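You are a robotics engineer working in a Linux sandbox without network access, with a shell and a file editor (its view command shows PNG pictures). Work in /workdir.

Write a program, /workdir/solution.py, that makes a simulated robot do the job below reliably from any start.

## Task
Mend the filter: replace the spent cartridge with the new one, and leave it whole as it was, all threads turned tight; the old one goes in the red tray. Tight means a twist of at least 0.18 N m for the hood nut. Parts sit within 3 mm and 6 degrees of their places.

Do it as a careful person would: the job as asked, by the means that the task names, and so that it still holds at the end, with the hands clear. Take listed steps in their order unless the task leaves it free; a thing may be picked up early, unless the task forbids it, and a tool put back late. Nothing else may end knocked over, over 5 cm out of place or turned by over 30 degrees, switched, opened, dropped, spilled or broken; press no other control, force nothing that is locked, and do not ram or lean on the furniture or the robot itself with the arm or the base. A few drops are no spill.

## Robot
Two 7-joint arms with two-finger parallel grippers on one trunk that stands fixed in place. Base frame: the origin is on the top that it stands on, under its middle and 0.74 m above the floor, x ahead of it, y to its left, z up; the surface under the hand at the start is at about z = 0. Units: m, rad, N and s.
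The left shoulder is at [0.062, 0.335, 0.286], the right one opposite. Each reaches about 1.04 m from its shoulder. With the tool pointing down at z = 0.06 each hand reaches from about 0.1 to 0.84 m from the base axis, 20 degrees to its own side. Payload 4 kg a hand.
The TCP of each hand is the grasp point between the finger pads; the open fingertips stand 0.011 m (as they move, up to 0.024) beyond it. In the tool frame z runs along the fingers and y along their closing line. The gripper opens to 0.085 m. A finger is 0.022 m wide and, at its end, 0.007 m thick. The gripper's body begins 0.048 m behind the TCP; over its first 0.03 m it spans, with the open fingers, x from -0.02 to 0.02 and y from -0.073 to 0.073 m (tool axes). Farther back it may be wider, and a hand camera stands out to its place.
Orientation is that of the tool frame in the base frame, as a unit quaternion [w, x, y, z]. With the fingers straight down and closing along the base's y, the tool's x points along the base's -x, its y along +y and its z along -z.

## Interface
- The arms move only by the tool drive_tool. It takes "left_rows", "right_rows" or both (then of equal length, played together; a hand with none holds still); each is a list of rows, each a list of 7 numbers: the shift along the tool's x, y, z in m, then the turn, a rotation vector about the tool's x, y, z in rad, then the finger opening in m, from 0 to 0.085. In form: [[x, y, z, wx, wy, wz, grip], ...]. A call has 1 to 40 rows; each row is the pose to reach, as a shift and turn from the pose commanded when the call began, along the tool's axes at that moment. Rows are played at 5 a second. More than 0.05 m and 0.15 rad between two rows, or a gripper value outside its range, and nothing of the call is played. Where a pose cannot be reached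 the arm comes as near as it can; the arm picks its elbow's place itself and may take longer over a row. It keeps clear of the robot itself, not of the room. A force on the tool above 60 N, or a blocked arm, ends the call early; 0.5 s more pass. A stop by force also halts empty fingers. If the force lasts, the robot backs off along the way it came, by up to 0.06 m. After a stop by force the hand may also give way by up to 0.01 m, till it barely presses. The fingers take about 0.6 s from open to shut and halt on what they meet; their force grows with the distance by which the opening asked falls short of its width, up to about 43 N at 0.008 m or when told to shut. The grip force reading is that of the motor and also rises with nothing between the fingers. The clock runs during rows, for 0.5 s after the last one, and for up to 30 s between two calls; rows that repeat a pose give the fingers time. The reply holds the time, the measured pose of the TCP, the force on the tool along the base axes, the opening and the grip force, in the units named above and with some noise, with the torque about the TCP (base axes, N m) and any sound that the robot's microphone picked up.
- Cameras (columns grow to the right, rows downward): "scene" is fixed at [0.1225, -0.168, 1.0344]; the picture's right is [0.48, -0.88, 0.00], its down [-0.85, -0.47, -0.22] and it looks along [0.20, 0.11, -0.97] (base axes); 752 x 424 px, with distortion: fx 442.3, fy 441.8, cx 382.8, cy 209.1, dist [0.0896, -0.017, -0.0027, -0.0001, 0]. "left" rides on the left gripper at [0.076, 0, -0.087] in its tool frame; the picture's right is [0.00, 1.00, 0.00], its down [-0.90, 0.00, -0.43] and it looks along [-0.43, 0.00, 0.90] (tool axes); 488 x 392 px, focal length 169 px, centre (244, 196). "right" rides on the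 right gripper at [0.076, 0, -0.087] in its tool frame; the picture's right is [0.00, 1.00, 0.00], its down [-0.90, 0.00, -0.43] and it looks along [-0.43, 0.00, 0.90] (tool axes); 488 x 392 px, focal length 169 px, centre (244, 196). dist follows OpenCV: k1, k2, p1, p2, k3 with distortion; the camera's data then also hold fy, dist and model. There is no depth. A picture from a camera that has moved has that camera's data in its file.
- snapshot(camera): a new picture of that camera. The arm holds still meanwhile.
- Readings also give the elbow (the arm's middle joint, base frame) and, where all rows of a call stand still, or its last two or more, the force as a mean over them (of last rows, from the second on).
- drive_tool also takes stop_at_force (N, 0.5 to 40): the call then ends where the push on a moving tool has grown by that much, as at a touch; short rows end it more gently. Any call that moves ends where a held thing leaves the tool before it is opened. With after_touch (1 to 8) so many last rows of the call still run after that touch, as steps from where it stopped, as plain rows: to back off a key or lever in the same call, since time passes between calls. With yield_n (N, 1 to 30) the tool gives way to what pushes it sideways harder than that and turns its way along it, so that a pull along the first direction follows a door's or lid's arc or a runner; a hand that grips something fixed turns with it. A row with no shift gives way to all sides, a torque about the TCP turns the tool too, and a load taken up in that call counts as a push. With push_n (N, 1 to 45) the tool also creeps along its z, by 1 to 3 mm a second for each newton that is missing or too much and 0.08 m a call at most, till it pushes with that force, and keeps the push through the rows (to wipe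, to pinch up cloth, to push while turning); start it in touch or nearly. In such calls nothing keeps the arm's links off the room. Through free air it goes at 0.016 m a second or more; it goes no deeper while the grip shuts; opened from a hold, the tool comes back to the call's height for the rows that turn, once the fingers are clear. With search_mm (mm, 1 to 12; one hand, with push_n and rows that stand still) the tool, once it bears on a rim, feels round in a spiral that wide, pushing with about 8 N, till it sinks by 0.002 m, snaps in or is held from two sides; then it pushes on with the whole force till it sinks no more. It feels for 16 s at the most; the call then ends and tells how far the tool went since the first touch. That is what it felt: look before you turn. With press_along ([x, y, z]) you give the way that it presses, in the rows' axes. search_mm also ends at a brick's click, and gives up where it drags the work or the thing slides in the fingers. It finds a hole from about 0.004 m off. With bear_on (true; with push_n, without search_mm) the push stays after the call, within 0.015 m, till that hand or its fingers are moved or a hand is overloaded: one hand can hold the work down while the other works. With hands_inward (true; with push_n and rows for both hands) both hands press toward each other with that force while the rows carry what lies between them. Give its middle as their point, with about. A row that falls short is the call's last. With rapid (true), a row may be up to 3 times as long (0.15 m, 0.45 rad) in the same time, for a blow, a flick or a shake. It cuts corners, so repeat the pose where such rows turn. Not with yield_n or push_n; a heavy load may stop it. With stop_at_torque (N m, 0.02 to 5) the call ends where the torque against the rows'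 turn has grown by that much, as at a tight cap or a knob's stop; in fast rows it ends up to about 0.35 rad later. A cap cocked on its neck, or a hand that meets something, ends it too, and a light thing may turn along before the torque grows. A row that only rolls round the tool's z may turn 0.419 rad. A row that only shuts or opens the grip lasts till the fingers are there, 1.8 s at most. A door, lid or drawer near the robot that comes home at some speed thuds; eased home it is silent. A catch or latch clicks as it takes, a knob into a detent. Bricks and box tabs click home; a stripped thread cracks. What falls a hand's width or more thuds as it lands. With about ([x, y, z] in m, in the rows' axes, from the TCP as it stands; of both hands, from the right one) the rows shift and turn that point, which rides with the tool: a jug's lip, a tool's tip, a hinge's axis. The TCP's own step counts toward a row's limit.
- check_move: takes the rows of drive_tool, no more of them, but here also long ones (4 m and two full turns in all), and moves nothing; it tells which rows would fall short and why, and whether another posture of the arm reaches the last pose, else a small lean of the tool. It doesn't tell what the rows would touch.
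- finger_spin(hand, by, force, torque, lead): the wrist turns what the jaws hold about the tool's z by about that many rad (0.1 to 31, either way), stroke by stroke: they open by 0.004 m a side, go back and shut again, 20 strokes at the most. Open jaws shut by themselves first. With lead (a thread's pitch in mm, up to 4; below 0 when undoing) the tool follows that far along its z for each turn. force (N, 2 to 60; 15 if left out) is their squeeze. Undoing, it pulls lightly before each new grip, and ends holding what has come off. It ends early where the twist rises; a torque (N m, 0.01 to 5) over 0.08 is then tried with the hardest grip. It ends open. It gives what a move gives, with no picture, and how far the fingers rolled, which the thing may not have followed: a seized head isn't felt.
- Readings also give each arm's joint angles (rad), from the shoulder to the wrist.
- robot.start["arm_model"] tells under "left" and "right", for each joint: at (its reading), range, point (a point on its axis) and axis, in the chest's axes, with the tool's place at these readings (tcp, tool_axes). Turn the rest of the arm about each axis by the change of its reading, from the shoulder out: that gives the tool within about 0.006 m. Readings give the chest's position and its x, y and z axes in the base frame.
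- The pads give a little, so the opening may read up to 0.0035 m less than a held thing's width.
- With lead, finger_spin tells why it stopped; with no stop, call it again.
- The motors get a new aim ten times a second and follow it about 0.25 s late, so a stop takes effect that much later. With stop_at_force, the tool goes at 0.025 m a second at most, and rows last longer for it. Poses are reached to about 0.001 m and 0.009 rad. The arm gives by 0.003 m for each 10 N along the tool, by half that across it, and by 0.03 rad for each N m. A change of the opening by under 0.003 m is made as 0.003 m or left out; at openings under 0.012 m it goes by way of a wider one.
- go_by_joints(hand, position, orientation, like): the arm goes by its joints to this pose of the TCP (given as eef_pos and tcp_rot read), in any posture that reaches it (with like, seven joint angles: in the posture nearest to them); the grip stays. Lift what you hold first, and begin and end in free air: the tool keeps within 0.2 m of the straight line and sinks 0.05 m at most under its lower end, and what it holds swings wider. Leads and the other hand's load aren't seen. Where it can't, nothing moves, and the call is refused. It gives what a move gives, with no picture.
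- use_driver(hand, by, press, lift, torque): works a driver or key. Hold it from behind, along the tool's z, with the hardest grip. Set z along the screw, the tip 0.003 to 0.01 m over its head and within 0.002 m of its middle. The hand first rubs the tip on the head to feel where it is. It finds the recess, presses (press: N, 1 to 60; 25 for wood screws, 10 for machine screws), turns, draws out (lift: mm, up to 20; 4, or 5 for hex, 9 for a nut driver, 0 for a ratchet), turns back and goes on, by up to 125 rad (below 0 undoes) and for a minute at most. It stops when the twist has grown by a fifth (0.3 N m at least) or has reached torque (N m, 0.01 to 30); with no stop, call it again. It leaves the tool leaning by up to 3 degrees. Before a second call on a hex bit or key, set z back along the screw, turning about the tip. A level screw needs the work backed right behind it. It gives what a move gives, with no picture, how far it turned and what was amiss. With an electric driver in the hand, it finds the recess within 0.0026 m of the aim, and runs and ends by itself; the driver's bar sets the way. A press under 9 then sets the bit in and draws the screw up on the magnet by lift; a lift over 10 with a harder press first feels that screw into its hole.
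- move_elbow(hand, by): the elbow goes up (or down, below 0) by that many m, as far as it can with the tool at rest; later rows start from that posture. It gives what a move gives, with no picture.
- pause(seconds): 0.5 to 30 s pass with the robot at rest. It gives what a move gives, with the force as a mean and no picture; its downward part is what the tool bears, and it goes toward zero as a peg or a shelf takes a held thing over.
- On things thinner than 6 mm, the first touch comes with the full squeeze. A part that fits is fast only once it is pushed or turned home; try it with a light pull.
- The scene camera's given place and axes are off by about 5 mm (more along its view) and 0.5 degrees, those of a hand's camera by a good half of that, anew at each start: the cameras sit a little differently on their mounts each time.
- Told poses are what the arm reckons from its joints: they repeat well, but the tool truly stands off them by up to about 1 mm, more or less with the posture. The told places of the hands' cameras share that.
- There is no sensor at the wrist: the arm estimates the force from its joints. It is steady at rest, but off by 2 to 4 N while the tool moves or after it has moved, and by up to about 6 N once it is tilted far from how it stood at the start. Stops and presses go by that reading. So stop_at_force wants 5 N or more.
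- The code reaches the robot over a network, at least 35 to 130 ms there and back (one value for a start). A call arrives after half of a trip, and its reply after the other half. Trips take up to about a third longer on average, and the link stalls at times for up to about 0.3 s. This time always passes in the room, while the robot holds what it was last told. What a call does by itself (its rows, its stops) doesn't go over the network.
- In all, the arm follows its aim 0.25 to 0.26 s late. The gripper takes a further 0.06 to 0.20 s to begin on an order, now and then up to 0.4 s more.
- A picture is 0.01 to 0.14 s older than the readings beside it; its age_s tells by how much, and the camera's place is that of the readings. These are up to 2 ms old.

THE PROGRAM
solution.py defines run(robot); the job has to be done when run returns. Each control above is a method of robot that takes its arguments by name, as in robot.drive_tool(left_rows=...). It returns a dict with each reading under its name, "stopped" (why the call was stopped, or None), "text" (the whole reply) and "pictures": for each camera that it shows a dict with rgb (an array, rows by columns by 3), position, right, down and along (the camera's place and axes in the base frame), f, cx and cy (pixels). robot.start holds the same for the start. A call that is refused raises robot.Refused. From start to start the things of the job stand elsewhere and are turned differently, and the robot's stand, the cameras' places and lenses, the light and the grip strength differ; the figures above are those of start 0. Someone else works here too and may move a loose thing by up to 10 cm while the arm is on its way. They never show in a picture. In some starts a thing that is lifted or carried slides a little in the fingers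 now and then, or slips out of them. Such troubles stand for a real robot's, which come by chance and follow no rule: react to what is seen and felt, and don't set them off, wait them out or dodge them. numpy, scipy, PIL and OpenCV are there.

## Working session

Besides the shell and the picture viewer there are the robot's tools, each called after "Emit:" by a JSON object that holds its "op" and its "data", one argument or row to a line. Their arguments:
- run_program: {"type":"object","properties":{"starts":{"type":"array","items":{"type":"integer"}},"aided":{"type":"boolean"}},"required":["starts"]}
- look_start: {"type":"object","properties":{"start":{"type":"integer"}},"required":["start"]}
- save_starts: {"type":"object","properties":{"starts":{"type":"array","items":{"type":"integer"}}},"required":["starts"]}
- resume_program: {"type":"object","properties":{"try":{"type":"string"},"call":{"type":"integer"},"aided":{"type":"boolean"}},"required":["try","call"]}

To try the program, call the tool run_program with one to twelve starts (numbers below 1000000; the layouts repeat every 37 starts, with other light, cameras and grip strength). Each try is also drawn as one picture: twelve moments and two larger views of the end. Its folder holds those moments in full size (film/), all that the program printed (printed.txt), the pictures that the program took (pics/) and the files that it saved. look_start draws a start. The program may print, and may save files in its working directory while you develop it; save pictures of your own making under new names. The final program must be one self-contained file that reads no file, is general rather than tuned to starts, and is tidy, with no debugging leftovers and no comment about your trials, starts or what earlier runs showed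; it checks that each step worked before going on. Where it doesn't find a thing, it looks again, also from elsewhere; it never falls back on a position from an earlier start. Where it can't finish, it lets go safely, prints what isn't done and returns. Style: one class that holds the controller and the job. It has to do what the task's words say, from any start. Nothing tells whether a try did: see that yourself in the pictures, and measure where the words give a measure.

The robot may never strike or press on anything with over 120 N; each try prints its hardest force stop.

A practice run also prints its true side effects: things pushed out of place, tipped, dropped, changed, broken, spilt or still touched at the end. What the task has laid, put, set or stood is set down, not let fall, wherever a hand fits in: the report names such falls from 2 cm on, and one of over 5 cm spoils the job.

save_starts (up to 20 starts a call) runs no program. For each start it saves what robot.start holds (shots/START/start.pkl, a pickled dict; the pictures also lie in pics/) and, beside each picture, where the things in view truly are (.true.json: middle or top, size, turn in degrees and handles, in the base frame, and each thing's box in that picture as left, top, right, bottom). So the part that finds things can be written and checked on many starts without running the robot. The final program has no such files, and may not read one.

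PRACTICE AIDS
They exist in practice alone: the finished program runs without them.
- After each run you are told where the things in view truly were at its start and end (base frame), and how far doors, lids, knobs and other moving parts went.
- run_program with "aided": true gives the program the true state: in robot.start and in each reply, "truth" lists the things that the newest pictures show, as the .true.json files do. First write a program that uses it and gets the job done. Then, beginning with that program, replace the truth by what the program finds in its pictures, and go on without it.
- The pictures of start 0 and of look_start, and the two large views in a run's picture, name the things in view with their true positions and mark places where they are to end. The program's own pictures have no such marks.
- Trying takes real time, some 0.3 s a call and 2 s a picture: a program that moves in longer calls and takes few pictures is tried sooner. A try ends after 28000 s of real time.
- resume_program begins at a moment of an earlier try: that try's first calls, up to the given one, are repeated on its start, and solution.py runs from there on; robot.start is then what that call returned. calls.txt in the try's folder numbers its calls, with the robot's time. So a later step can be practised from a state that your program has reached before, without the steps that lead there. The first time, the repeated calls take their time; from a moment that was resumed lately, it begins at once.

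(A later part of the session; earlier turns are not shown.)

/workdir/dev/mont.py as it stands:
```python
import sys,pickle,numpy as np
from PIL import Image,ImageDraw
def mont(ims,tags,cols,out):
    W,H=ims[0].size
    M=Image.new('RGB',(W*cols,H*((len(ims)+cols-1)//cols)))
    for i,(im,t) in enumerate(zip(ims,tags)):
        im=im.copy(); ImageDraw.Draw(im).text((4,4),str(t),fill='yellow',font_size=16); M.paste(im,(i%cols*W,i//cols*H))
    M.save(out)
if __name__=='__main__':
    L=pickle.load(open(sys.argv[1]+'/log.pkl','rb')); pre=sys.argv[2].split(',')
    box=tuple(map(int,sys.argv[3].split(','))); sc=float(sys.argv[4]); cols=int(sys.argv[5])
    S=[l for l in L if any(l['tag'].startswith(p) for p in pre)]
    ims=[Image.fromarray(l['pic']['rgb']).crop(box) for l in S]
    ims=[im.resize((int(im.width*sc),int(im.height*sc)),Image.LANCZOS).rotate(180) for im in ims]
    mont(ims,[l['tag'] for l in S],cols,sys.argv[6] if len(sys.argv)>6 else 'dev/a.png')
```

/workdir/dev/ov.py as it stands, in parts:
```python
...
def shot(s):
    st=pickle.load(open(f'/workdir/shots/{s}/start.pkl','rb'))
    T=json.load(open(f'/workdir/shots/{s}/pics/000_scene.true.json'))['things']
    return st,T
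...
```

```bash
cd /workdir && sed -n 1,480p dev/job.py
```

```text
# ---------------------------------------------------------------- the robot and its job

DOWN = frame(axes=np.diag([1.0, -1.0, -1.0]))
ASIDE = frame((0.045, 0, 0))            # from here, the camera has a free view of what was under the hand
WRIST, NEAR, FAR = 0.31, 0.26, 0.72     # the wrist's distance from the TCP, and its limits from the shoulder
SWING = 0.75 * np.pi                    # how far the hand rolls to either side; at 0 its camera points outward
HOVER = 0.14                            # the empty hand clears everything at this height
LEVEL = (0.01, 0.01, 0, 0, 0, 0.1)      # how a part that stands on the table may be off
PITCH, THREAD = 0.001, 0.006            # the thread's pitch, and how far a nut runs on it
TIGHT, MARGIN = 0.18, 0.07              # the twist that counts as tight, and how much more is asked for
BEARING = 15                            # the push on a nut that keeps the filter from turning along
# How each part is taken: the TCP's height over its foot, the opening before, the width between the jaws,
# and how far it goes down over its studs or into the tub.
GRIPS = {"nut": Record(height=0.0505, opening=0.038, width=0.024, entry=0.008),
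         "hood": Record(height=0.026, opening=0.08, width=0.062, entry=0.02),
         "new cartridge": Record(height=0.061, opening=0.072, width=0.05, entry=0.038),
         "spent cartridge": Record(height=0.061, opening=0.072, width=0.05, entry=0.038)}


def above(pose, height):
    return frame((*pose[:2, 3], height), pose[:3, :3])


def lifted(pose, rise):
    return above(pose, pose[2, 3] + rise)


def levelled(pose, height=0.0):
    return upright(*pose[:2, 3], height, heading(pose))


def misfit(a, b):
    """How far two poses lie apart across the table, for a part about 0.1 m long."""
    return gap(a, b) + 0.05 * Rotation.from_matrix(a[:3, :3] @ b[:3, :3].T).magnitude()


class FilterJob:
    """Takes the filter apart, changes its cartridge and builds it up again. What goes amiss raises RuntimeError."""

    def __init__(self, robot):
        self.robot = robot
        start = robot.start
        self.arms = []
        for name in ("left", "right"):
            model = start["arm_model"][name]
            self.arms.append(Record(name=name, opening=min(start[name + "_width"], 0.085), mount=None, bias=np.zeros(3),
                                    shoulder=start["chest position"] + np.array(model["point"][1]) @ start["chest axes"],
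                                    sense=np.sign(np.dot(model["axis"][6], model["tool_axes"][2]))))
        self.arm, self.held, self.hold = None, None, None
        self.note(start)
        for arm in self.arms:
            arm.goal, arm.camera = arm.tool, np.linalg.inv(arm.tool) @ make_view(start["pictures"][arm.name]).told
        # A part's seat is its place in the tub's frame; it is mounted while it sits there.
        self.tub = part("tub", seat=np.eye(4), mounted=True, oriented=False)
        self.hood = part("hood", seat=upright(z=0.046), mounted=True)
        self.nuts = [part("nut", seat=upright(x, 0, 0.052), mounted=True) for x in (0.058, -0.058)]
        self.spent = part("spent cartridge", seat=upright(z=0.008), mounted=True)
        self.new = part("new cartridge", seat=upright(z=0.008), mounted=False, oriented=False)
        self.tray = part("tray", mounted=False)
        self.leaflet = part("leaflet", mounted=False)
        self.parts = [self.hood, self.tub, *self.nuts, self.spent, self.new, self.tray, self.leaflet]
        self.surveyed, self.bad_spots, self.home = [], [], None

    # ------------------------------------------------------------ the job

    def run(self):
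        steps = [("find the parts", self.survey),
                 ("take the first nut off", self.put_aside, self.nuts[0]),
                 ("take the second nut off", self.put_aside, self.nuts[1]),
                 ("take the hood off", self.put_aside, self.hood),
                 ("put the spent cartridge in the tray", self.discard),
                 ("put the new cartridge in", self.put_on, self.new),
                 ("put the hood on", self.put_on, self.hood),
                 ("put the first nut on", self.put_on, self.nuts[0]),
                 ("tighten the first nut", self.tighten, self.nuts[0]),
                 ("put the second nut on", self.put_on, self.nuts[1]),
                 ("tighten the second nut", self.tighten, self.nuts[1]),
                 ("set the filter straight", self.straighten),
                 ("check the result", self.inspect)]
        for k, (name, *step) in enumerate(steps):
            if not self.insist(name, *step):
                self.give_up()
                print("Not done:", "; ".join(later[0] for later in steps[k:]))
                return
        print("The filter is mended.")

    def insist(self, name, step, *things):
        for attempt in range(5):
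            try:
                if attempt:
                    self.draw_back()
                step(*things)
                return True
            except (RuntimeError, self.robot.Refused) as trouble:
                print(f"While trying to {name}: {trouble}")
        return False

    def give_up(self):
        for step in (self.draw_back, self.park):
            try:
                step()
            except (RuntimeError, self.robot.Refused) as trouble:
                print(f"While letting go: {trouble}")

    def survey(self):
        """Finds the parts, and measures the filter and the hand's camera against each other."""
        pictures = self.robot.start["pictures"]
        self.surveyed = [make_view(pictures["scene"])] + [
            make_view(pictures[arm.name], screens=[gripper(arm.tool, arm.width)]) for arm in self.arms]
        for thing in (self.leaflet, self.tub, self.tray, self.new):
            if thing.pose is None:
                self.spot(thing, self.surveyed, 0.8)
        self.choose_arm(self.tub, self.tray, self.new)
        for thing in (self.tray, self.new):
            if thing.pose is None and not self.spot(thing, self.surveyed[3:], 0.8):
                self.seek(thing)
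        self.choose_arm(self.tub, self.tray, self.new)

    def put_aside(self, thing):
        if thing.mounted:
            self.pick(thing, self.tub)
        elif self.held is not thing:
            self.hover(thing, lambda: self.over(thing.pose))
        self.park()

    def discard(self):
        if self.held is not self.spent:
            self.pick(self.spent, self.tray)

        def goal():
            out = self.tray.pose[:2, 3] - self.arm.shoulder[:2]
            reach = np.linalg.norm(out)
            shift = np.clip(np.clip(reach, NEAR, FAR - 0.03) - reach, -0.017, 0.017) * out / reach
            return upright(*shift, 0.004) @ self.tray.pose

        def aim():
            return self.handiest([self.carrying(turned(goal(), k * TURN / 4)) for k in range(4)])

        self.hover(self.tray, aim)
        self.set_down(self.leaned(aim()))
        self.release()
        if not self.spot(self.spent, [self.look()], 0.05) or gap(self.spent.pose, self.tray.pose) > 0.04:
            raise RuntimeError("the spent cartridge isn't seen in the tray")

    def put_on(self, thing):
        """Sets a part on its seat, or a nut on its stud."""
        if thing is self.new and not self.tub.oriented:
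            self.orient(self.tub)
        if self.held is not thing:
            self.pick(thing, self.tub, thing.seat)
        rest, entry = THREAD if thing.kind == "nut" else 0, GRIPS[thing.kind].entry

        def aim():
            seat = lifted(self.tub.pose @ thing.seat, rest)
            if thing.kind != "nut":
                return self.carrying(seat)
            across = heading(seat) + TURN / 4 + heading(self.hold)
            return self.handiest([self.carrying(upright(*seat[:3, 3], across + k * np.pi)) for k in (0, 1)])

        self.hover(self.tub, lambda: aim() @ ASIDE)
        if thing is self.new and not self.tub.oriented:
            raise RuntimeError("the tub has been moved")
        self.travel(aim())
        for k in range(6):
            self.move(lifted(aim(), entry + 0.004), step=0.012)
            self.gauge(self.look(), self.tub, 0.003)
            probe = frame(spin((0, 0, 2.4 * k)) @ (0.0006 * (k > 1), 0, 0)) @ aim()
            self.move(lifted(probe, entry + 0.003))
            if self.bear_down(probe):
                break
            self.move(lifted(self.arm.tool, 0.005), step=0.003)
        else:
            raise RuntimeError(f"the {thing.kind} doesn't go into its place")
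        thing.mounted, self.held = True, None
        thing.pose = lifted(self.tub.pose @ thing.seat, rest)
        self.release()
        self.check_seat(thing)

    def check_seat(self, thing):
        view = self.look()
        if not self.spot(self.tub, [view]):
            view = self.hover(self.tub, lambda: self.over(self.tub.pose))
        seat = thing.pose
        fit([view], self.scene(), [([thing], (0.002, 0.002, 0.002, 0.02, 0.02, 0.05))])
        off = np.linalg.norm(thing.pose[:3, 3] - seat[:3, 3])
        thing.pose = seat
        if thing.fitted < 0.4 or off > 0.003:
            raise RuntimeError(f"the {thing.kind} doesn't sit in its place")

    def straighten(self):
        """Slides the filter back to where it stood, if turning the nuts has shifted it."""
        self.hover(self.tub, lambda: self.over(self.tub.pose))
        if misfit(self.tub.pose, self.home) > 0.02:
            self.grasp(self.hood, self.home @ self.hood.seat)
            hold = np.linalg.inv(self.arm.tool) @ self.tub.pose
            self.move(self.home @ np.linalg.inv(hold), step=0.006, turn=0.05, stop_at_force=15)
            place(self.group(self.tub), levelled(self.arm.tool @ hold) @ self.hood.seat)
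            self.release()
            self.home = self.tub.pose

    def inspect(self):
        self.hover(self.tub, lambda: self.handiest([self.over(self.tub.pose, yaw=heading(self.tub.pose) + k * TURN / 4)
                                                    for k in (-1, 1)]))
        for thing in (self.hood, *self.nuts):
            self.check_seat(thing)
        self.move(above(self.arm.tool, 0.22))

    # ------------------------------------------------------------ the nuts

    def roll(self, angle, opening, turn=0.4, sink=0.0, **options):
        """Sets the opening, then rolls the hand clockwise about its own axis."""
        first = int(opening == self.arm.opening and angle != 0)
        self.arm.opening = opening
        shares = np.linspace(0, 1, int(np.ceil(abs(angle) / turn)) + 1)[first:]
        if self.drive([frame((0, 0, sink * t), spin((0, 0, angle * t))) for t in shares], **options):
            raise RuntimeError("the hand was stopped while it rolled")

    def rise(self, nut):
        return nut.pose[2, 3] - nut.seat[2, 3]

    def round_nut(self, nut, swing):
        return self.over(nut.pose, nut.pose[2, 3] + GRIPS["nut"].height, swing=swing)

    def regrip(self, nut, swing):
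        """Lets go of a nut on its stud, rolls back and closes on it anew, centred by eye."""
        if abs(self.swing() - swing) > 0.1:
            self.roll(self.swing() - swing, GRIPS["nut"].opening)
            self.gauge(self.look(), self.tub)
            self.move(self.round_nut(nut, swing))
        self.squeeze(nut, 0.021)

    def stroke(self, nut, angle, **options):
        """Turns the gripped nut along its thread."""
        sink = PITCH * angle / TURN
        nut.pose = above(nut.pose, nut.seat[2, 3] + np.clip(self.rise(nut) - sink, 0, THREAD))
        self.roll(angle, self.arm.opening, sink=sink, **{"turn": 0.3, **options})

    def unscrew(self, nut):
        """Undoes a nut, and ends holding it just over its stud."""
        self.reach_for(nut, lambda: self.round_nut(nut, -SWING))
        if self.rise(nut) < 0.0001:
            self.squeeze(nut, 0.0)
            self.stroke(nut, -0.8, turn=0.1, push_n=BEARING)
        for _ in range(int((THREAD - self.rise(nut)) / PITCH * np.pi / SWING) + 2):
            self.regrip(nut, -SWING)
            self.stroke(nut, -2 * SWING)
        self.take(nut)
        self.move(lifted(self.arm.goal, 0.012), step=0.004)
        group = self.group(self.tub)
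        before = group[0].pose
        fit([self.look()], self.scene(), [(group, (0.004, 0.004, 0.004, 0.05, 0.05, 0.05))], (6, 4, 3, 2, 1.5))
        rise = (self.tub.pose @ nut.seat)[2, 3] - nut.seat[2, 3]
        place(group, before)
        if rise > 0.004:
            self.move(lifted(self.arm.goal, -0.012), step=0.003)
            nut.mounted, nut.pose = True, lifted(self.tub.pose @ nut.seat, THREAD - PITCH)
            self.release()
            raise RuntimeError("the nut still held its stud")

    def tighten(self, nut):
        """Runs a nut down, then bears on it and turns it in small steps till the twist is enough."""
        self.reach_for(nut, lambda: self.round_nut(nut, SWING))
        while self.rise(nut) > 1.2 * PITCH:
            self.regrip(nut, SWING)
            self.stroke(nut, 2 * SWING)
        readings, slides = [], 0
        for _ in range(8):
            self.regrip(nut, SWING)
            self.roll(0, 0.0)
            while self.swing() > -SWING:
                before = heading(self.tub.pose)
                self.stroke(nut, 0.21, turn=0.07, push_n=BEARING)
                readings.append(self.arm.twist)
                if not self.spot(self.tub, [self.look()]):
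                    raise RuntimeError("the filter isn't seen under the hand")
                slid = wrap(before - heading(self.tub.pose)) > 0.04
                slides += slid
                if slid or readings[-1] - np.percentile(readings, 40) > TIGHT + MARGIN:
                    break
            # The reading has an offset that stays while the arm is at rest: what drops as the fingers open is the twist.
            self.roll(0, GRIPS["nut"].opening)
            twist = readings[-1] - self.arm.twist
            # Pressed on the table like this, the filter itself turns only under a twist well above the one asked for.
            if twist > TIGHT + MARGIN or slides > 1:
                print(f"A nut is tight; the twist on it read {twist:.2f} N m.")
                nut.pose = self.tub.pose @ nut.seat
                self.release()
                return
        raise RuntimeError("the nut doesn't get tight")

    # ------------------------------------------------------------ taking and leaving parts

    def pick(self, thing, to, seat=None):
        """Takes a part up, held so that the same hand can bring it to another part, or to a seat on that."""
        self.choose_arm(thing, to)
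        if thing.kind == "nut" and thing.mounted:
            self.unscrew(thing)
        else:
            self.grasp(thing, None if seat is None or thing.kind == "nut" else to.pose @ seat)
            self.take(thing)
        self.move(above(self.arm.goal, self.safe_height()), step=0.012)

    def grasp(self, thing, goal):
        grip = GRIPS[thing.kind]

        def aim():
            yaws = np.arange(0, TURN - 0.1, min(LOOKS[thing.kind].period, TURN / 16 if thing.kind == "nut" else TURN))
            holds = [upright(z=grip.height, yaw=yaw) @ DOWN for yaw in yaws]
            ends = [thing.pose] + ([] if goal is None else [goal])
            return self.leaned(thing.pose @ min(holds, key=lambda hold: max(self.strain(end @ hold) for end in ends)
                                                + self.crowding(thing.pose @ hold, thing)))

        for _ in range(3):
            if thing is self.new and not thing.oriented:
                self.orient(thing)
            self.hover(thing, aim, grip.opening)
            if thing is not self.new or thing.oriented:
                break
        else:
            raise RuntimeError(f"the {thing.kind} doesn't stay where it is")
        hold = np.linalg.inv(thing.pose) @ aim()
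        self.reach_for(thing, lambda: thing.pose @ hold)
        self.squeeze(thing, grip.width - 0.008)
        self.gauge(self.look(), thing)

    def reach_for(self, thing, aim):
        """Lowers the open hand round a part."""
        if misfit(aim(), self.arm.tool) > 0.02 or self.arm.opening != GRIPS[thing.kind].opening:
            self.hover(thing, aim, GRIPS[thing.kind].opening)
        if misfit(aim(), self.arm.tool) > 0.002:
            self.move(above(aim(), self.arm.tool[2, 3]))
        if self.feel(aim(), 0.005, 10):
            raise RuntimeError(f"the fingers met something on their way to the {thing.kind}")
        self.gauge(self.look(), thing)
        self.move(aim())

    def squeeze(self, thing, opening):
        self.roll(0, opening)
        if not -0.0025 < self.arm.width - GRIPS[thing.kind].width < 0.004:
            raise RuntimeError(f"the fingers didn't close on the {thing.kind}")

    def take(self, thing):
        self.held, self.hold, thing.mounted = thing, np.linalg.inv(self.arm.tool) @ thing.pose, False

    def carrying(self, pose):
        """The tool's pose that puts the held part at a pose."""
        return pose @ np.linalg.inv(self.hold)

    def bear_down(self, tool):
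        """Lowers the held part till it bears, and tells whether that was at the given pose of the tool."""
        for _ in range(3):
            height = self.arm.tool[2, 3]
            if not self.move(lifted(tool, -0.007), step=0.002, stop_at_force=7):
                return False
            if self.arm.tool[2, 3] < tool[2, 3] + 0.0025:
                return True
            if self.arm.tool[2, 3] > height - 0.006:
                return False
        return False

    def set_down(self, tool):
        self.move(above(tool, self.arm.tool[2, 3]))
        if self.feel(lifted(tool, 0.008), 0.005, 10) or not self.bear_down(tool):
            raise RuntimeError(f"the {self.held.kind} didn't come to stand where it should")

    def release(self):
        self.held = None
        if self.arm.opening < self.arm.width - 0.001:
            self.roll(0, min(self.arm.width + 0.016, 0.085))
        self.move(above(self.arm.tool, max(self.arm.tool[2, 3], HOVER)), step=0.015)

    def park(self):
        """Stands the held part on a free spot of the table."""
        thing = self.held
        if thing is None:
            return
        spot = self.free_spot(thing)
        self.bad_spots.append(spot)

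        def aim():
            return self.handiest([self.carrying(upright(*spot, 0, heading(thing.pose) + k * TURN / 12)) for k in range(12)])

        self.travel(aim())
        self.gauge(self.look())
        self.set_down(aim())
        self.release()
        thing.pose = levelled(thing.pose)
        if not self.spot(thing, [self.look()]):
            raise RuntimeError(f"the {thing.kind} isn't seen where it was put")

    def free_spot(self, thing):
        """The bare place nearest to the filter where there is room for a part and for the hand that takes it."""
        size, room = (0.03, 0.06) if thing.kind == "nut" else (0.07, 0.1)
        span = np.arange(-0.45, 0.45, 0.005)
        places = lattice(span, span) + self.tub.pose[:2, 3]
        free = np.any([bare_table(view, places) for view in self.surveyed], 0)
        clear = cv2.distanceTransform(free.astype(np.uint8), cv2.DIST_L2, 5) * 0.005
        outlines = self.outlines([thing])[:, :2]
        idle = besides(self.arms, [self.arm])[0]
        for spot in sorted(places[clear > size], key=lambda p: np.linalg.norm(p - self.tub.pose[:2, 3])):
            if NEAR + 0.04 < np.linalg.norm(spot - self.arm.shoulder[:2]) < FAR - 0.05 \
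                    and np.linalg.norm(outlines - spot, axis=1).min() > room \
                    and all(np.linalg.norm(spot - bad) > 0.04 for bad in self.bad_spots) \
                    and np.linalg.norm(spot - idle.tool[:2, 3]) > 0.25 and self.room(np.r_[spot, 0]) > 0.1:
                return spot
        raise RuntimeError(f"there is no free spot for the {thing.kind}")

    def draw_back(self):
        """Gets the hand clear after a mishap; a part that it holds stays in it."""
        if self.arm is not None and self.held is None:
            self.release()
        elif self.arm is not None:
            self.move(above(self.arm.tool, max(self.safe_height(), self.arm.tool[2, 3])), step=0.012)

    # ------------------------------------------------------------ looking

    def scene(self):
        return [thing for thing in self.parts if thing.pose is not None]

    def outlines(self, group):
        """Points on the edges of all parts but some."""
        return np.vstack([apply(t.pose, t.shape.points[::3]) for t in besides(self.scene(), group)])

    def group(self, thing):
        """The parts that move together with a part, the most telling one first."""
        return [t for t in self.parts if t.mounted] if thing.mounted else [thing]

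    def look(self):
        arm = self.arm
        picture = self.robot.snapshot(camera=arm.name)["pictures"][arm.name]
        view = make_view(picture, np.eye(4) if arm.mount is None else arm.mount)
        tool = view.told @ np.linalg.inv(arm.camera)
        shift = tool[:3, 3] - arm.tool[:3, 3]
        arm.tool, arm.goal, arm.bias = tool, frame(shift) @ arm.goal, arm.bias + shift
        view.screens = [gripper(arm.tool, arm.width)]
        if self.held is not None:
            self.held.pose = arm.tool @ self.hold
        return view

    def spot(self, thing, views, radius=0.0):
        """Looks for a part within a radius of where it is thought to be, and tells whether it is there."""
        group = self.group(thing)
        lead, known = group[0], thing.pose is not None
        others = besides(self.scene(), group)
        for member in group if not known else ():
            member.pose = upright(0.45, 0.1) @ (LEANING if member is self.leaflet else member.seat if member.mounted else np.eye(4))
        spread = {"leaflet": (0.02, 0, 0, 0, 0, 0), "tray": (0,) * 6}.get(thing.kind, LEVEL)
        start = best = lead.pose
        record = 0.0
        for view in views:
            screens = view.screens + besides(others, [self.tray])
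            for score, pose in search(view, group, screens, start[:2, 3] if radius else None, radius):
                if score >= LOOKS[lead.kind].sure[0]:
                    place(group, pose)
                    fit([view], others + group, [(group, spread)])
                    if lead.fitted >= LOOKS[lead.kind].sure[1] and score + lead.fitted > record:
                        record, best = score + lead.fitted, lead.pose
            place(group, start)
        place(group, best)
        for member in group:
            if not record and not known:
                member.pose = None
            elif record and (not known or gap(start, best) > 0.025):
                member.oriented = False
                self.home = member.pose if member is self.tub else self.home
        return record > 0

    def gauge(self, view, thing=None, turn=0.05):
        """Measures a part that has hardly moved, and how the held one sits in the fingers."""
        movers = [] if thing is None else [(self.group(thing), (0.003, 0.003, 0, 0, 0, turn))]
        if self.held is not None:
            jaws = Record(shape=None, pose=self.arm.tool)
            movers.append(([jaws, self.held], (0.001, 0.0005, 0.001, 0.005, 0.02, 0.005)))
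        if thing is self.tub and self.hood.mounted:
            movers.append(([self.hood], (0.0003, 0.0003, 0, 0, 0, 0.004)))
        fit([view], self.scene(), movers)
        if self.held is not None:
            self.take(self.held)
```

```bash
cd /workdir && sed -n 480,729p dev/job.py; cat dev/devtail.py; cat dev/mk.sh; cat dev/lg.sh; cat dev/bench.py; cat dev/rp.py; cat dev/mp.py; cat dev/ov.py; ls runs
```

```text
            self.take(self.held)
        for group, _ in movers:
            lead = next(t for t in group if t.shape is not None)
            if lead.fitted < 0.3:
                raise RuntimeError(f"the {lead.kind} isn't seen where it should be")

    def hover(self, thing, aim, opening=None):
        """Brings the hand over the pose that aim gives, and follows the part there if it has been moved."""
        for _ in range(6):
            target = aim()
            self.travel(target, opening)
            view = self.look()
            if self.held is not None:
                self.gauge(view)
            if not (self.spot(thing, [view]) or self.spot(thing, [view], 0.14)):
                self.seek(thing)
            elif misfit(aim(), target) < 0.02:
                return view
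        raise RuntimeError(f"the {thing.kind} doesn't stay where it is")

    def seek(self, thing):
        """Looks for a missing part from higher up, and then from other places."""
        near = next((t.pose for t in (thing, self.tub) if t.pose is not None), self.arm.tool)
        for turn in (0, 0.5, -0.5):
            out = spin((0, 0, turn)) @ (near[:3, 3] - self.arm.shoulder) * (1, 1, 0)
            middle = frame(self.arm.shoulder + out * np.clip(1, *np.array([0.33, 0.55]) / np.linalg.norm(out)))
            for swing in (0, 2.1, -2.1):
                tool = self.over(middle, 0.24, swing=swing)
                if self.strain(tool) < np.pi:
                    self.travel(tool, height=0.24)
                    views = [self.look(), make_view(self.robot.snapshot(camera="scene")["pictures"]["scene"])]
                    if self.spot(thing, views, 0.8 if thing.pose is None else 0.2 + 0.4 * abs(turn)):
                        return
        raise RuntimeError(f"the {thing.kind} isn't to be found")

    def read_front(self, thing, views):
        """Turns the model of a keyed part the right way round, if its label shows."""
        yaws = np.arange(0, TURN - 0.1, LOOKS[thing.kind].period)
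        shares = [max(label_share(view, self.scene(), thing.kind, turned(thing.pose, yaw)) for view in views) for yaw in yaws]
        if max(shares) > LABELS[thing.kind].least + sorted(shares)[-2]:
            yaw = yaws[np.argmax(shares)]
            if thing is self.tub:
                self.home = turned(self.home, yaw)
                for other in besides(self.parts, [thing, self.new, self.tray, self.leaflet]):
                    other.seat = upright(yaw=-yaw) @ other.seat
            thing.pose, thing.oriented = turned(thing.pose, yaw), True

    def orient(self, thing):
        """Looks at a keyed part from its sides till its label shows."""
        self.read_front(thing, [self.hover(thing, lambda: self.over(thing.pose) @ ASIDE)])
        tools = [self.over(thing.pose, yaw=heading(thing.pose) + (k + 0.5) * TURN / 4) @ ASIDE for k in range(4)]
        tools = sorted(tools, key=lambda tool: abs(self.swing(tool) - self.swing()))
        for tool in tools + [turned(tool @ np.linalg.inv(ASIDE), TURN / 8) @ ASIDE for tool in tools]:
            if not thing.oriented and self.strain(tool) < 2.7:
                self.travel(tool)
                view = self.look()
                if self.spot(thing, [view]):
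                    self.read_front(thing, [view])
        if not thing.oriented:
            raise RuntimeError(f"the label of the {thing.kind} isn't to be seen")

    def calibrate(self):
        """Finds how the hand's camera sits on its mount, from views of the filter from all round."""
        arm = self.arm
        if self.tub.pose is None:
            self.seek(self.tub)
        group, views, poses, cameras = self.group(self.tub), [], [], []
        for swing in np.linspace(1, -1, 4) * SWING * np.sign(self.swing()):
            views.append(self.hover(self.tub, lambda: self.over(self.tub.pose, swing=swing) @ ASIDE))
            poses.append(group[0].pose)
            cameras.append(np.linalg.inv(frame(-arm.bias) @ arm.tool) @ views[-1].told)
        middle = blend(poses)
        if max(misfit(pose, middle) for pose in poses) > 0.012:
            raise RuntimeError("the filter has been moved")
        shift = np.mean([(middle - pose)[:3, 3] @ view.pose[:3, :3] for view, pose in zip(views, poses)], 0)
        for view in views:
            view.pose = view.told @ frame(shift)
        place(group, middle)
        fit(views, self.scene(), [(group, LEVEL), (views, (0.003,) * 3 + (0.006,) * 3)], (3, 2, 2, 1.5, 1.5))
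        if self.tub.fitted < 0.45:
            raise RuntimeError("the views of the filter don't agree")
        arm.mount, arm.camera = np.linalg.inv(views[0].told) @ views[0].pose, blend(cameras)
        self.surveyed += views
        self.read_front(self.tub, views)

    # ------------------------------------------------------------ where the hands may go

    def choose_arm(self, *things):
        """Sets an arm that reaches these parts to work, and gets the other one out of its way."""
        places = np.array([t.pose[:3, 3] for t in things if t.pose is not None] or [self.arms[0].tool[:3, 3]])

        def margin(arm):
            reach = np.linalg.norm((places - arm.shoulder)[:, :2], axis=1)
            return min(reach.min() - NEAR, FAR - 0.02 - reach.max(), self.before_leaflet(arm.shoulder * (1, 1, 0)) / 4)

        if self.arm is None or margin(self.arm) < -0.02:
            self.arm = max(self.arms, key=lambda arm: min(margin(arm), 0.03))
        self.stow(besides(self.arms, [self.arm])[0], np.vstack([places, *[t.pose[:3, 3] for t in self.scene()[:-1]]]))
        if self.arm.mount is None:
            self.calibrate()

    def stow(self, idle, places):
        worker = self.arm
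        swept = np.vstack([worker.shoulder + t * (places - worker.shoulder) for t in (0.5, 0.75, 1)])[:, :2]

        def distance(place):
            return min(np.linalg.norm(swept - place[:2], axis=1).min(), 0.34)

        options = [idle.shoulder * (1, 1, 0) + spin((0, 0, a)) @ (0.29, 0, 0.36) for a in np.arange(-1.5, 1.55, 0.1)]
        options = [p for p in options if self.leaflet.pose is not None and self.before_leaflet(p * (1, 1, 0)) > -0.07]
        best = max(options, key=lambda p: distance(p) - 0.05 * np.linalg.norm(p - idle.tool[:3, 3]), default=None)
        if best is not None and distance(idle.tool[:3, 3]) < min(distance(best) - 0.03, 0.28):
            self.arm = idle
            try:
                self.travel(self.over(frame(best), swing=np.clip(self.swing(), -SWING, SWING)), height=best[2])
            finally:
                self.arm = worker

    def before_leaflet(self, point):
        """How far a point lies in front of the leaflet, which leans toward the wall."""
        return 1.0 if self.leaflet.pose is None else apply(np.linalg.inv(self.leaflet.pose), point)[2]

    def room(self, point):
        """How far a point is from the leaflet, the arms' feet and the post between them."""
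        posts = np.array([arm.shoulder[:2] for arm in self.arms] + [(0, 0)])
        return min(self.before_leaflet(point), np.linalg.norm(posts - point[:2], axis=1).min() - 0.07)

    def strain(self, tool):
        """How awkward a pose of the tool is: its swing, and more where the camera or a knuckle lacks room."""
        room = min(self.room(p) for p in apply(tool, [(0.105, 0, -0.08), (0, 0.075, -0.05), (0, -0.075, -0.05)]))
        return abs(self.swing(tool)) + 100 * max(0.02 - room, 0)

    def crowding(self, tool, thing):
        """More strain for a pose at which the hand, opened for a part, would come close to the other parts."""
        return 400 * max(0.006 - clearance(gripper(tool, GRIPS[thing.kind].opening), self.outlines(self.group(thing))), 0)

    def handiest(self, tools):
        return min(tools, key=self.strain)

    def azimuth(self, pose):
        return np.arctan2(*(pose[:3, 3] - self.arm.shoulder)[1::-1])

    def swing(self, tool=None):
        """How far a pose of the tool, or else the tool as it stands, is rolled from the middle of its range."""
        if tool is None:
            return wrap(self.swing(self.arm.tool) + self.arm.roll) - self.arm.roll
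        return wrap(heading(tool) - self.azimuth(tool))

    def over(self, pose, height=HOVER, yaw=None, swing=None):
        """The tool pointing down over a pose, at a yaw or a swing, or else in the handiest way."""
        if yaw is None and swing is None:
            return self.handiest([self.over(pose, height, swing=s) for s in np.linspace(-2, 2, 9)])
        return upright(*pose[:2, 3], height, self.azimuth(pose) + swing if yaw is None else yaw) @ DOWN

    def leaned(self, tool):
        """A pose of the tool, leaning about the TCP as little as it takes for the arm to reach it."""
        axis = spin((0, 0, self.azimuth(tool))) @ (0, 1, 0)
        for lean in sorted(np.arange(-15, 16) * 0.02, key=abs):
            option = frame(tool[:3, 3], spin(lean * axis) @ tool[:3, :3])
            if NEAR < np.linalg.norm(apply(option, (0, 0, -WRIST)) - self.arm.shoulder) < FAR:
                return option
        raise RuntimeError("that is out of the arm's reach")

    def safe_height(self):
        """The height at which the hand, and what it holds, clears everything on the table."""
        if self.held is None:
            return HOVER
        top = max(apply(t.pose, t.shape.corners)[:, 2].max() for t in besides(self.scene(), [self.held, self.leaflet]))
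        hang = self.arm.tool[2, 3] - apply(self.held.pose, self.held.shape.corners)[:, 2].min()
        return max(top + hang + 0.015, HOVER)

    # ------------------------------------------------------------ moving

    def note(self, reply):
        for arm in self.arms:
            turn = Rotation.from_quat(np.roll(reply[arm.name + "_tcp_rot"], -1))
            arm.tool = frame(reply[arm.name + "_eef_pos"] + arm.bias, turn.as_matrix())
            arm.width, arm.roll = reply[arm.name + "_width"], arm.sense * reply[arm.name + "_joint angles"][6]
            arm.twist = reply[arm.name + "_wrist_torque"][2]
        if self.held is not None:
            self.held.pose = self.arm.tool @ self.hold

    def drive(self, poses, **options):
        """Plays poses that are given in the tool's frame, and tells why it was stopped, if it was."""
        arm = self.arm
        rows = [[*map(float, pose[:3, 3]), *map(float, turn), float(arm.opening)] for pose, turn in zip(poses, self.turns(poses))]
        reply = self.robot.drive_tool(**{arm.name + "_rows": rows}, **options)
        self.note(reply)
        # A move lands a little beside the commanded pose, and it is that which the next rows start from.
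        goal = arm.goal @ poses[-1]
        reached = not reply["stopped"] and np.linalg.norm(goal[:3, 3] - arm.tool[:3, 3]) < 0.0015
        arm.goal = blend([goal, arm.tool], (0.7, 0.3)) if reached else arm.tool
        if self.held is not None and arm.width < GRIPS[self.held.kind].width - 0.0025:
            thing, self.held = self.held, None
            thing.pose, thing.oriented = levelled(thing.pose), False
            raise RuntimeError(f"the {thing.kind} slipped out of the fingers")
        return reply["stopped"]

    @staticmethod
    def turns(poses):
        """The poses' rotation vectors, going on past half a turn."""
        turns = np.array([Rotation.from_matrix(pose[:3, :3]).as_rotvec() for pose in poses])
        turns[:, 2] = np.unwrap(turns[:, 2])
        return turns

    def move(self, target, step=0.04, turn=0.14, **options):
        """Goes straight to a pose, rolling the way that the wrist allows, and tells whether a touch stopped it."""
        for _ in range(4):
            start = self.arm.goal
            yaw = wrap(heading(target) - heading(start))
            if gap(target, start) > 0.02 or abs(yaw) > 0.3:
                yaw = self.swing(target) - self.swing() + wrap(self.azimuth(target) - self.azimuth(start))
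            tilt = Rotation.from_matrix(target[:3, :3] @ turned(start, yaw)[:3, :3].T).as_rotvec()
            shift = target[:3, 3] - start[:3, 3]
            count = int(max(np.linalg.norm(shift) / step, (abs(yaw) + np.linalg.norm(tilt)) / turn)) + 1
            way = [frame(start[:3, 3] + t * shift, spin(t * tilt) @ spin((0, 0, t * yaw)) @ start[:3, :3])
                   for t in np.arange(1, count + 1) / count][:int(min(2.9 / turn if abs(yaw) > 2.9 else 39, 39))]
            stopped = self.drive([np.linalg.inv(start) @ pose for pose in way + way[-1:]], **options)
            if stopped and "stop_at_force" in options:
                return True
            if stopped:
                raise RuntimeError(stopped)
            if len(way) == count and np.linalg.norm(self.arm.tool[:3, 3] - target[:3, 3]) < 0.006:
                return False
        raise RuntimeError("the arm doesn't get to where it should")

    def feel(self, target, step, force):
        """Goes slowly to a pose, and tells whether something stands in the way; a stop that doesn't repeat is none."""
        for _ in range(4):
            before = self.arm.tool[:3, 3]
            if not self.move(target, step=step, stop_at_force=force):
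                return False
            if np.linalg.norm(self.arm.tool[:3, 3] - before) < 0.003:
                break
        return True

    def travel(self, target, opening=None, height=None):
        """Goes over a pose of the tool, by way of a safe height."""
        height = max(self.safe_height(), height or 0)
        if self.arm.tool[2, 3] < height - 0.005:
            self.move(self.leaned(above(self.arm.tool, height)), step=0.02)
        if opening is not None:
            self.arm.opening = opening
        if self.arm.tool[2, 3] > height + 0.03:
            self.move(self.leaned(above(target, self.arm.tool[2, 3])))
        self.move(self.leaned(above(target, height)), step=0.04 if self.held is None else 0.03)


def run(robot):
    FilterJob(robot).run()


# ---- development only
import pickle, time, os, traceback
T0 = time.time()
class Tap:
    def __init__(s, robot):
        s.r = robot; s.start = robot.start; s.Refused = robot.Refused; s.n = 0; s.truth = robot.start.get('truth'); s.t = 0
        s.f = open('trace.pkl', 'wb'); pickle.dump(('start', {}, robot.start), s.f); s.log = open('log.txt', 'w')
    def __getattr__(s, name):
        def call(**kw):
            s.n += 1
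            try: r = getattr(s.r, name)(**kw)
            except s.Refused as e:
                s.P('REFUSED', name, e); pickle.dump((name, kw, str(e)), s.f); raise
            pickle.dump((name, kw, r), s.f); s.f.flush()
            s.t = r.get('time', s.t)
            if name == 'snapshot': s.truth = r.get('truth')
            if name == 'drive_tool':
                h = 'left' if 'left_rows' in kw else 'right'; rows = kw[h + '_rows']
                extra = [l for l in r['text'].split('\n') if not l.startswith(('left', 'right', 'chest', 'time'))]
                s.P('   .', h[0], len(rows), np.round(rows[-1], 4).tolist(), {k: v for k, v in kw.items() if 'rows' not in k} or '', '->', r[h + '_eef_pos'],
                    'w', r[h + '_width'], 'g', r[h + '_grasp_force'], 'F', r[h + '_ft_force'], 'T', r[h + '_wrist_torque'][2], 'j7', r[h + '_joint angles'][6], *extra)
            return r
        return call
    def P(s, *a): print('%d %.1f' % (s.n, s.t), *a, '@%d/%d' % (time.time() - T0, time.process_time()), file=s.log, flush=True)
NM = {'tub': 'filter tub', 'hood': 'fan hood', 'nut': 'hood nut', 'tray': 'red tray', 'leaflet': 'fume filter leaflet'}
MID = {'tub': (0, 0, .033), 'hood': (0, 0, .02), 'nut': (0, 0, .0205), 'new cartridge': (0, .002, .028), 'spent cartridge': (0, .002, .028), 'tray': (0, 0, .004), 'leaflet': (0, .15, 0)}
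class Dev(FilterJob):
    def err(s, t):
        if t.pose is None: return t.kind + ' None'
        c = apply(t.pose, MID[t.kind]); out = '%s %s %.1f tilt%.1f f%.2f' % (t.kind[:5], np.round(c * 1e3, 1).tolist(), np.degrees(heading(t.pose)), np.degrees(np.arccos(min(1, t.pose[2, 2]))), getattr(t, 'fitted', 0))
        T = s.robot.truth or []; T = T['things'] if isinstance(T, dict) else T
        T = [x for x in T if x['name'] == NM.get(t.kind, t.kind)]
        if T:
            x = min(T, key=lambda x: np.linalg.norm(c - x.get('centre', x.get('top'))))
            out += ' ERR %s yaw %s tilt %s' % (np.round((c - x.get('centre', x.get('top'))) * 1e3, 1).tolist(), x['yaw'], x.get('tilt'))
        return out
    def spot(s, thing, views, radius=0.0):
        r = super().spot(thing, views, radius)
        s.robot.P('  spot', radius, r, np.round(SCORES[-len(views):], 2), s.err(s.tub if thing.mounted else thing)); return r
    def gauge(s, view, thing=None, *a):
        try: super().gauge(view, thing, *a)
        finally: s.robot.P('  gauge', s.err(s.tub if thing.mounted else thing) if thing else '', '| held ' + s.err(s.held) if s.held and s.held is not thing else '', ('| ' + s.err(s.hood)) if thing is s.tub and s.hood.mounted and s.held else '')
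    def bear_down(s, tool):
        r = super().bear_down(tool); s.robot.P('  bear', r, s.held.kind, np.round((s.arm.tool - tool)[:3, 3] * 1e3, 1)); return r
    def check_seat(s, thing, *a):
        try: super().check_seat(thing, *a)
        finally: s.robot.P('  seat', s.err(thing))
    def calibrate(s):
        super().calibrate(); m = s.arm.mount
        s.robot.P('  mount', s.arm.name, np.round(m[:3, 3] * 1e3, 1), np.round(Rotation.from_matrix(m[:3, :3]).as_rotvec() * 1e3, 1), np.round(s.arm.camera[:3, 3] * 1e3, 1), s.err(s.tub), s.tub.oriented)
    def insist(s, name, step, *things):
        s.robot.P('STEP', name)
        def traced(*a):
            try: step(*a)
            except Exception as e:
                s.robot.P('TROUBLE', e, [f.name for f in traceback.extract_tb(e.__traceback__)][1:]); raise
        r = super().insist(name, traced, *things)
        if os.environ.get('STOP', STOP) == name: raise SystemExit
        return r
SCORES = []; _search = search; STOP = ''
def search(*a):
    r = _search(*a); SCORES.append(max([x[0] for x in r] or [0])); return r
def run(robot):
    try: Dev(Tap(robot)).run()
    except SystemExit: pass
#!/bin/bash
# mk.sh [dev [stop-step]]
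cd /workdir; cat dev/vis.py dev/job.py > solution.py
if [ "$1" = dev ]; then sed "s/STOP = ''/STOP = '$2'/" dev/devtail.py >> solution.py; fi
python -m py_compile solution.py && wc -l solution.py
#!/bin/bash
# lg.sh run from to [all]
awk -v a=$2 -v b=$3 '$1>=a && $1<=b' /workdir/runs/$1/log.txt | sed -e "s/{'stop_at_force': \([0-9]*\)}/SF\1/; s/{'push_n': \([0-9]*\)}/P\1/; s/, / /g; s/-0\.0\([] ]\)/0\1/g; s/\([[ ]\)0\.0\([] ]\)/\10\2/g; s/\([[ ]\)0\.0\([] ]\)/\10\2/g; s/\([[ -]\)0\./\1./g; s/  */ /g; s/the commanded pose is now the measured one//; s/stopped in row/STOP/; s/ (.* hand)//" | if [ -z "$4" ]; then grep -v ' \. [lr] '; else cat; fi | cut -c1-${W:-230}
"""collects (picture, width, mount, truth) from aided runs"""
import sys,re; sys.path.insert(0,'/workdir/dev')
from rp import *; from vis import *; import vis
from ov import posed
np.set_printoptions(suppress=True,linewidth=200,precision=2)
NM={'filter tub':'tub','fan hood':'hood','hood nut':'nut','new cartridge':'new cartridge','spent cartridge':'spent cartridge'}
def things(r):
    T=r['truth']; return T['things'] if isinstance(T,dict) else T
def views(run,a=0,b=10**9):
    m=[l for l in open(f'/workdir/runs/{run}/log.txt') if ' mount ' in l][0]
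    v=[np.array(x.split(),float)*1e-3 for x in re.findall(r'\[([^\],]*)\]',m)[:3]]; M=frame(v[0],spin(v[1]))
    CAM=frame(v[2] if len(v)>2 else (.0763,0,-.0875),spin((-.3488,-.3488,1.5425))); h=m.split()[3]
    w=.085
    for i,(n,kw,r) in enumerate(trace(run,b)):
        if n=='drive_tool' and isinstance(r,dict): w=r[h+'_width']
        if n=='snapshot' and kw['camera']==h and i>=a:
            p=r['pictures'][h]; tool=frame(p['position'],np.array([p['right'],p['down'],p['along']]).T)@np.linalg.inv(CAM)
            def mk(p=p,tool=tool,w=w): return make_view(p,M,[gripper(tool,w)])
            yield i,mk,tool,w,(things(r) if r.get('truth') else None)
def scene(T): return [part(NM[t['name']],posed(t),tilt=t.get('tilt')) for t in T if t['name'] in NM]
import sys,pickle,io,contextlib,importlib.util,os,numpy as np
sys.path.insert(0,'/workdir/dev')
from PIL import Image
from mont import mont
def trace(run,upto=10**9):
    f=open(f'/workdir/runs/{run}/trace.pkl','rb'); out=[]
    try:
        while len(out)<=upto: out.append(pickle.load(f))
    except (EOFError,pickle.UnpicklingError): pass
    return out
def pics(run,ns,box=(0,0,488,392),sc=1,cols=4,out='/workdir/dev/a.png'):
    T=trace(run,max(ns)); ims=[]
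    for n in ns:
        p=list(T[n][2]['pictures'].values())[0]; im=Image.fromarray(p['rgb']).crop(box)
        ims.append(im.resize((int(im.width*sc),int(im.height*sc)),Image.LANCZOS).rotate(180))
    mont(ims,ns,min(cols,len(ns)),out)
def snaps(run): return [i for i,t in enumerate(trace(run)) if t[0]=='snapshot']
if __name__=='__main__':
    a=sys.argv; box=tuple(map(int,a[3].split(','))) if len(a)>3 else (0,0,488,392)
    pics(a[1],[int(x) for x in a[2].split(',')],box,float(a[4]) if len(a)>4 else 1,int(a[5]) if len(a)>5 else 4)
"""mp.py box scale cols run:n run:n ..."""
import sys; sys.path.insert(0,'/workdir/dev')
from rp import *
box=tuple(map(int,sys.argv[1].split(','))); sc=float(sys.argv[2]); ims=[]; names=[]
for a in sys.argv[4:]:
    run,n=a.split(':'); n=int(n); T=trace(run,n+12)
    n=next(i for i in range(n,len(T)) if T[i][0]=='snapshot' and T[i][1]['camera']!='scene')
    im=Image.fromarray(list(T[n][2]['pictures'].values())[0]['rgb']).crop(box)
    ims.append(im.resize((int(im.width*sc),int(im.height*sc)),Image.LANCZOS).rotate(180)); names.append(run[4:]+':%d'%n)
mont(ims,names,min(int(sys.argv[3]),len(ims)),'/workdir/dev/a.png')
import sys,pickle,numpy as np,cv2
sys.path.insert(0,'/workdir/dev')
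from PIL import Image,ImageDraw
from mont import mont
def toolof(rd,h='left'):
    from v0 import frame,Rotation
    w,x,y,z=rd[h+'_tcp_rot']; return frame(rd[h+'_eef_pos'],Rotation.from_quat([x,y,z,w]).as_matrix())
def draw(view,marks,box,sc,rot=True):
    im=Image.fromarray(np.clip(view.rgb,0,255).astype(np.uint8)).crop(box); im=im.resize((int(im.width*sc),int(im.height*sc)),Image.BICUBIC)
    d=ImageDraw.Draw(im)
    for uv,col in marks:
        for u,v in uv:
            x,y=(u+.5-box[0])*sc,(v+.5-box[1])*sc; d.rectangle([x-1,y-1,x,y],fill=col)
    return im.rotate(180) if rot else im
def loadlog(run): return pickle.load(open(f'/workdir/runs/{run}/log.pkl','rb'))
def tr(l,name):
    T=l['truth']; T=T['things'] if isinstance(T,dict) else T
    return [t for t in T if t['name']==name]
import json
def shot(s):
    st=pickle.load(open(f'/workdir/shots/{s}/start.pkl','rb'))
    T=json.load(open(f'/workdir/shots/{s}/pics/000_scene.true.json'))['things']
    return st,T
def posed(t):
    from v0 import upright,frame
    c=t.get('centre',t.get('top')); z=t.get('foot_top_z',[0])[0]
    P=upright(c[0],c[1],z,np.radians(t['yaw']))
    if 'cartridge' in t['name']: P=P@frame((0,-.002,0))
    return P
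def camtool(pic):
    from v1 import frame,Rotation,spin
    axes=Rotation.from_matrix(np.array([pic['right'],pic['down'],pic['along']]).T).as_matrix()
    return frame(pic['position'],axes)@np.linalg.inv(frame((.0763,0,-.0875),spin((-.3488,-.3487,1.5427))))
W=dict(newat=.075,newgrip=.05,newover=.05,newover2=.05,newin=.05,hoodgrip=.062,hoodover=.062,hoodin=.062,nutgrip=.024,nutover=.024,nutin=.024,nut0open=.045,nut1open=.045,oldat=.07,oldgrip=.05,oldup=.05,oldup2=.05,oldtray=.05,newleft=.07,oldleft=.07,nut0up=.024,nut1up=.024,nut0low=.024,nut1low=.024,hoodup=.062,hoodup2=.062)
003_start0
004_start0
005_start0
006_start0
007_start0
008_start0
009_start0
010_start0
011_start0
012_start0
012_start4
013_start0
013_start10
013_start12
013_start28
013_start30
013_start4
014_start0
015_start0
016_start0
016_start11
016_start13
016_start7
017_start0
017_start11
017_start13
017_start7
018_start0
018_start11
018_start21
019_start1
019_start11
019_start12
019_start13
019_start18
019_start2
019_start21
019_start29
019_start3
019_start30
019_start7
019_start9
```

```bash
cd /workdir && cat > dev/t20.py <<'E'
import sys; sys.path.insert(0,'/workdir/dev')
from ov import *
import collections
names=collections.Counter()
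for s in range(37):
    st,T=shot(s); names.update(t['name'] for t in T)
    sh={h:np.array(st['chest position'])+np.array(st['arm_model'][h]['point'][1])@np.array(st['chest axes']) for h in('left','right')}
    o=[]
    for n in ('filter tub','red tray','new cartridge','fume filter leaflet'):
        t=[x for x in T if x['name']==n]
        if not t: o.append(n[:5]+' none'); continue
        c=np.array(t[0].get('centre',t[0].get('top')))
        o.append('%s(%.2f %.2f %d) L%.2f R%.2f'%(n[:3],c[0],c[1],t[0]['yaw'],np.linalg.norm((c-sh['left'])[:2]),np.linalg.norm((c-sh['right'])[:2])))
    print(s,*o[:3],o[3].split(' L')[0])
print(names)
E
python dev/t20.py
```

```text
0 fil(0.24 -0.11 -54) L0.47 R0.29 red(0.31 0.13 -102) L0.32 R0.52 new(0.38 -0.13 65) L0.56 R0.38 fum(0.62 -0.18 -91)
1 fil(0.28 -0.04 -100) L0.44 R0.36 red(0.29 0.15 -18) L0.30 R0.53 new(0.24 -0.19 -177) L0.55 R0.24 fum(0.61 0.05 -87)
2 fil(0.34 -0.03 -35) L0.46 R0.42 red(0.27 0.16 -106) L0.28 R0.54 new(0.29 -0.18 171) L0.57 R0.28 fum(0.54 0.06 -91)
3 fil(0.30 0.00 -116) L0.41 R0.42 red(0.39 0.21 -64) L0.35 R0.64 new(0.42 -0.16 88) L0.62 R0.40 fum(0.60 0.04 -94)
4 fil(0.41 -0.06 -70) L0.53 R0.44 red(0.20 0.11 55) L0.27 R0.46 new(0.28 -0.05 80) L0.44 R0.36 fum(0.61 -0.09 -92)
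5 fil(0.34 -0.09 -126) L0.51 R0.38 red(0.33 0.13 -67) L0.33 R0.54 new(0.21 -0.19 64) L0.55 R0.21 fum(0.60 -0.10 -98)
6 fil(0.23 -0.04 -124) L0.42 R0.34 red(0.37 0.15 -58) L0.36 R0.58 new(0.40 -0.03 6) L0.50 R0.46 fum(0.59 0.06 -85)
7 fil(0.49 0.38 -113) L0.44 R0.83 red(0.72 0.47 -146) L0.68 R1.04 new(0.60 0.31 9) L0.54 R0.84 fum(0.73 0.15 -138)
8 fil(0.22 -0.09 -128) L0.45 R0.29 red(0.28 0.17 -99) L0.27 R0.55 new(0.37 0.02 117) L0.44 R0.47 fum(0.54 -0.10 -83)
9 fil(0.55 0.53 -163) L0.53 R0.99 red(0.74 0.67 -125) L0.76 R1.22 new(0.53 0.29 -44) L0.47 R0.77 fume  none
10 fil(0.60 0.37 -139) L0.54 R0.89 red(0.72 0.51 -124) L0.69 R1.07 new(0.45 0.28 150) L0.40 R0.73 fume  none
11 fil(0.47 0.05 -9) L0.50 R0.56 red(0.18 0.08 26) L0.29 R0.43 new(0.46 -0.07 -36) L0.57 R0.48 fum(0.54 0.27 -5)
12 fil(0.19 -0.14 -117) L0.49 R0.23 red(0.19 0.19 -115) L0.19 R0.53 new(0.22 0.02 114) L0.35 R0.38 fum(0.45 -0.14 -94)
13 fil(0.27 -0.07 -111) L0.45 R0.34 red(0.25 0.22 -89) L0.22 R0.58 new(0.17 -0.21 -156) L0.56 R0.16 fum(0.51 0.03 -91)
14 fil(0.61 0.34 -122) L0.55 R0.86 red(0.74 0.48 -117) L0.69 R1.06 new(0.38 0.32 -111) L0.32 R0.73 fume  none
15 fil(0.23 -0.15 -117) L0.51 R0.25 red(0.29 0.10 -77) L0.32 R0.50 new(0.38 -0.20 68) L0.62 R0.35 fum(0.56 -0.06 -90)
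16 fil(0.25 -0.06 -41) L0.43 R0.34 red(0.38 0.12 -96) L0.38 R0.55 new(0.18 -0.18 -4) L0.53 R0.19 fum(0.58 0.11 -95)
17 fil(0.41 -0.12 -123) L0.58 R0.41 red(0.41 0.15 86) L0.40 R0.60 new(0.26 0.03 50) L0.36 R0.42 fum(0.62 0.05 -92)
18 fil(0.23 -0.02 -115) L0.39 R0.36 red(0.19 0.24 -103) L0.16 R0.59 new(0.28 -0.20 -26) L0.58 R0.26 fum(0.49 0.04 -81)
19 fil(0.33 -0.01 -115) L0.44 R0.42 red(0.35 0.23 -63) L0.30 R0.64 new(0.31 -0.19 -89) L0.58 R0.29 fum(0.58 -0.07 -88)
20 fil(0.39 0.07 -126) L0.42 R0.52 red(0.17 0.04 -73) L0.32 R0.39 new(0.26 -0.13 43) L0.50 R0.29 fum(0.61 0.09 -94)
21 fil(0.36 -0.09 -111) L0.52 R0.39 red(0.40 0.09 -57) L0.41 R0.54 new(0.18 -0.13 121) L0.48 R0.23 fum(0.61 -0.09 -92)
22 fil(0.30 0.02 -71) L0.40 R0.43 red(0.33 0.22 -96) L0.30 R0.62 new(0.33 -0.18 138) L0.58 R0.32 fum(0.59 0.06 -98)
23 fil(0.36 0.07 -112) L0.39 R0.50 red(0.36 0.24 -99) L0.31 R0.65 new(0.32 -0.20 50) L0.59 R0.29 fum(0.57 0.08 -88)
24 fil(0.40 0.01 -72) L0.47 R0.49 red(0.21 -0.10 -22) L0.46 R0.28 new(0.39 -0.12 -51) L0.57 R0.39 fum(0.60 0.01 -93)
25 fil(0.23 -0.08 -126) L0.45 R0.30 red(0.36 0.12 -62) L0.36 R0.54 new(0.38 -0.13 89) L0.56 R0.38 fum(0.58 -0.15 -94)
26 fil(0.27 -0.09 -105) L0.47 R0.31 red(0.30 0.19 -65) L0.28 R0.57 new(0.26 -0.22 14) L0.59 R0.22 fum(0.54 -0.03 -82)
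27 fil(0.25 -0.10 -89) L0.48 R0.29 red(0.35 0.14 -57) L0.35 R0.55 new(0.35 -0.20 93) L0.60 R0.31 fum(0.61 -0.17 -88)
28 fil(0.19 0.02 -93) L0.34 R0.38 red(0.32 0.21 -88) L0.29 R0.61 new(0.21 -0.19 56) L0.55 R0.21 fum(0.55 -0.00 -83)
29 fil(0.55 0.43 -122) L0.49 R0.90 red(0.76 0.56 -131) L0.73 R1.13 new(0.40 0.36 -82) L0.34 R0.77 fum(0.73 0.19 -126)
30 fil(0.64 0.45 -114) L0.59 R0.97 red(0.79 0.58 -118) L0.77 R1.16 new(0.60 0.29 -98) L0.54 R0.82 fume  none
31 fil(0.36 -0.08 -64) L0.51 R0.39 red(0.36 0.17 -106) L0.34 R0.59 new(0.23 -0.16 71) L0.52 R0.25 fum(0.60 -0.02 -82)
32 fil(0.55 0.54 -129) L0.53 R1.00 red(0.69 0.44 -120) L0.64 R1.00 new(0.57 0.24 -56) L0.52 R0.77 fume  none
33 fil(0.25 -0.07 -133) L0.45 R0.32 red(0.31 0.14 -65) L0.31 R0.54 new(0.24 -0.24 137) L0.60 R0.21 fum(0.60 -0.13 -81)
34 fil(0.39 -0.10 -33) L0.54 R0.41 red(0.38 0.18 -86) L0.35 R0.60 new(0.28 -0.27 -170) L0.65 R0.23 fum(0.61 0.02 -91)
35 fil(0.22 0.03 -113) L0.34 R0.40 red(0.39 0.07 -3) L0.42 R0.52 new(0.37 -0.12 94) L0.55 R0.38 fum(0.62 -0.02 -89)
36 fil(0.28 -0.02 -100) L0.42 R0.38 red(0.24 0.17 -57) L0.24 R0.54 new(0.17 -0.18 50) L0.53 R0.19 fum(0.50 0.16 -95)
Counter({'hood nut': 74, 'filter tub': 37, 'new cartridge': 37, 'fan hood': 37, 'red tray': 37, 'extruder cover': 36, 'tension lever': 34, 'scrap tray': 33, 'fume filter leaflet': 32, 'extruder body': 32, 'pivot bush': 18, 'extruder leaflet': 17, 'feed knob': 6, 'cap screw': 1, 'idler bearing': 1})
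```

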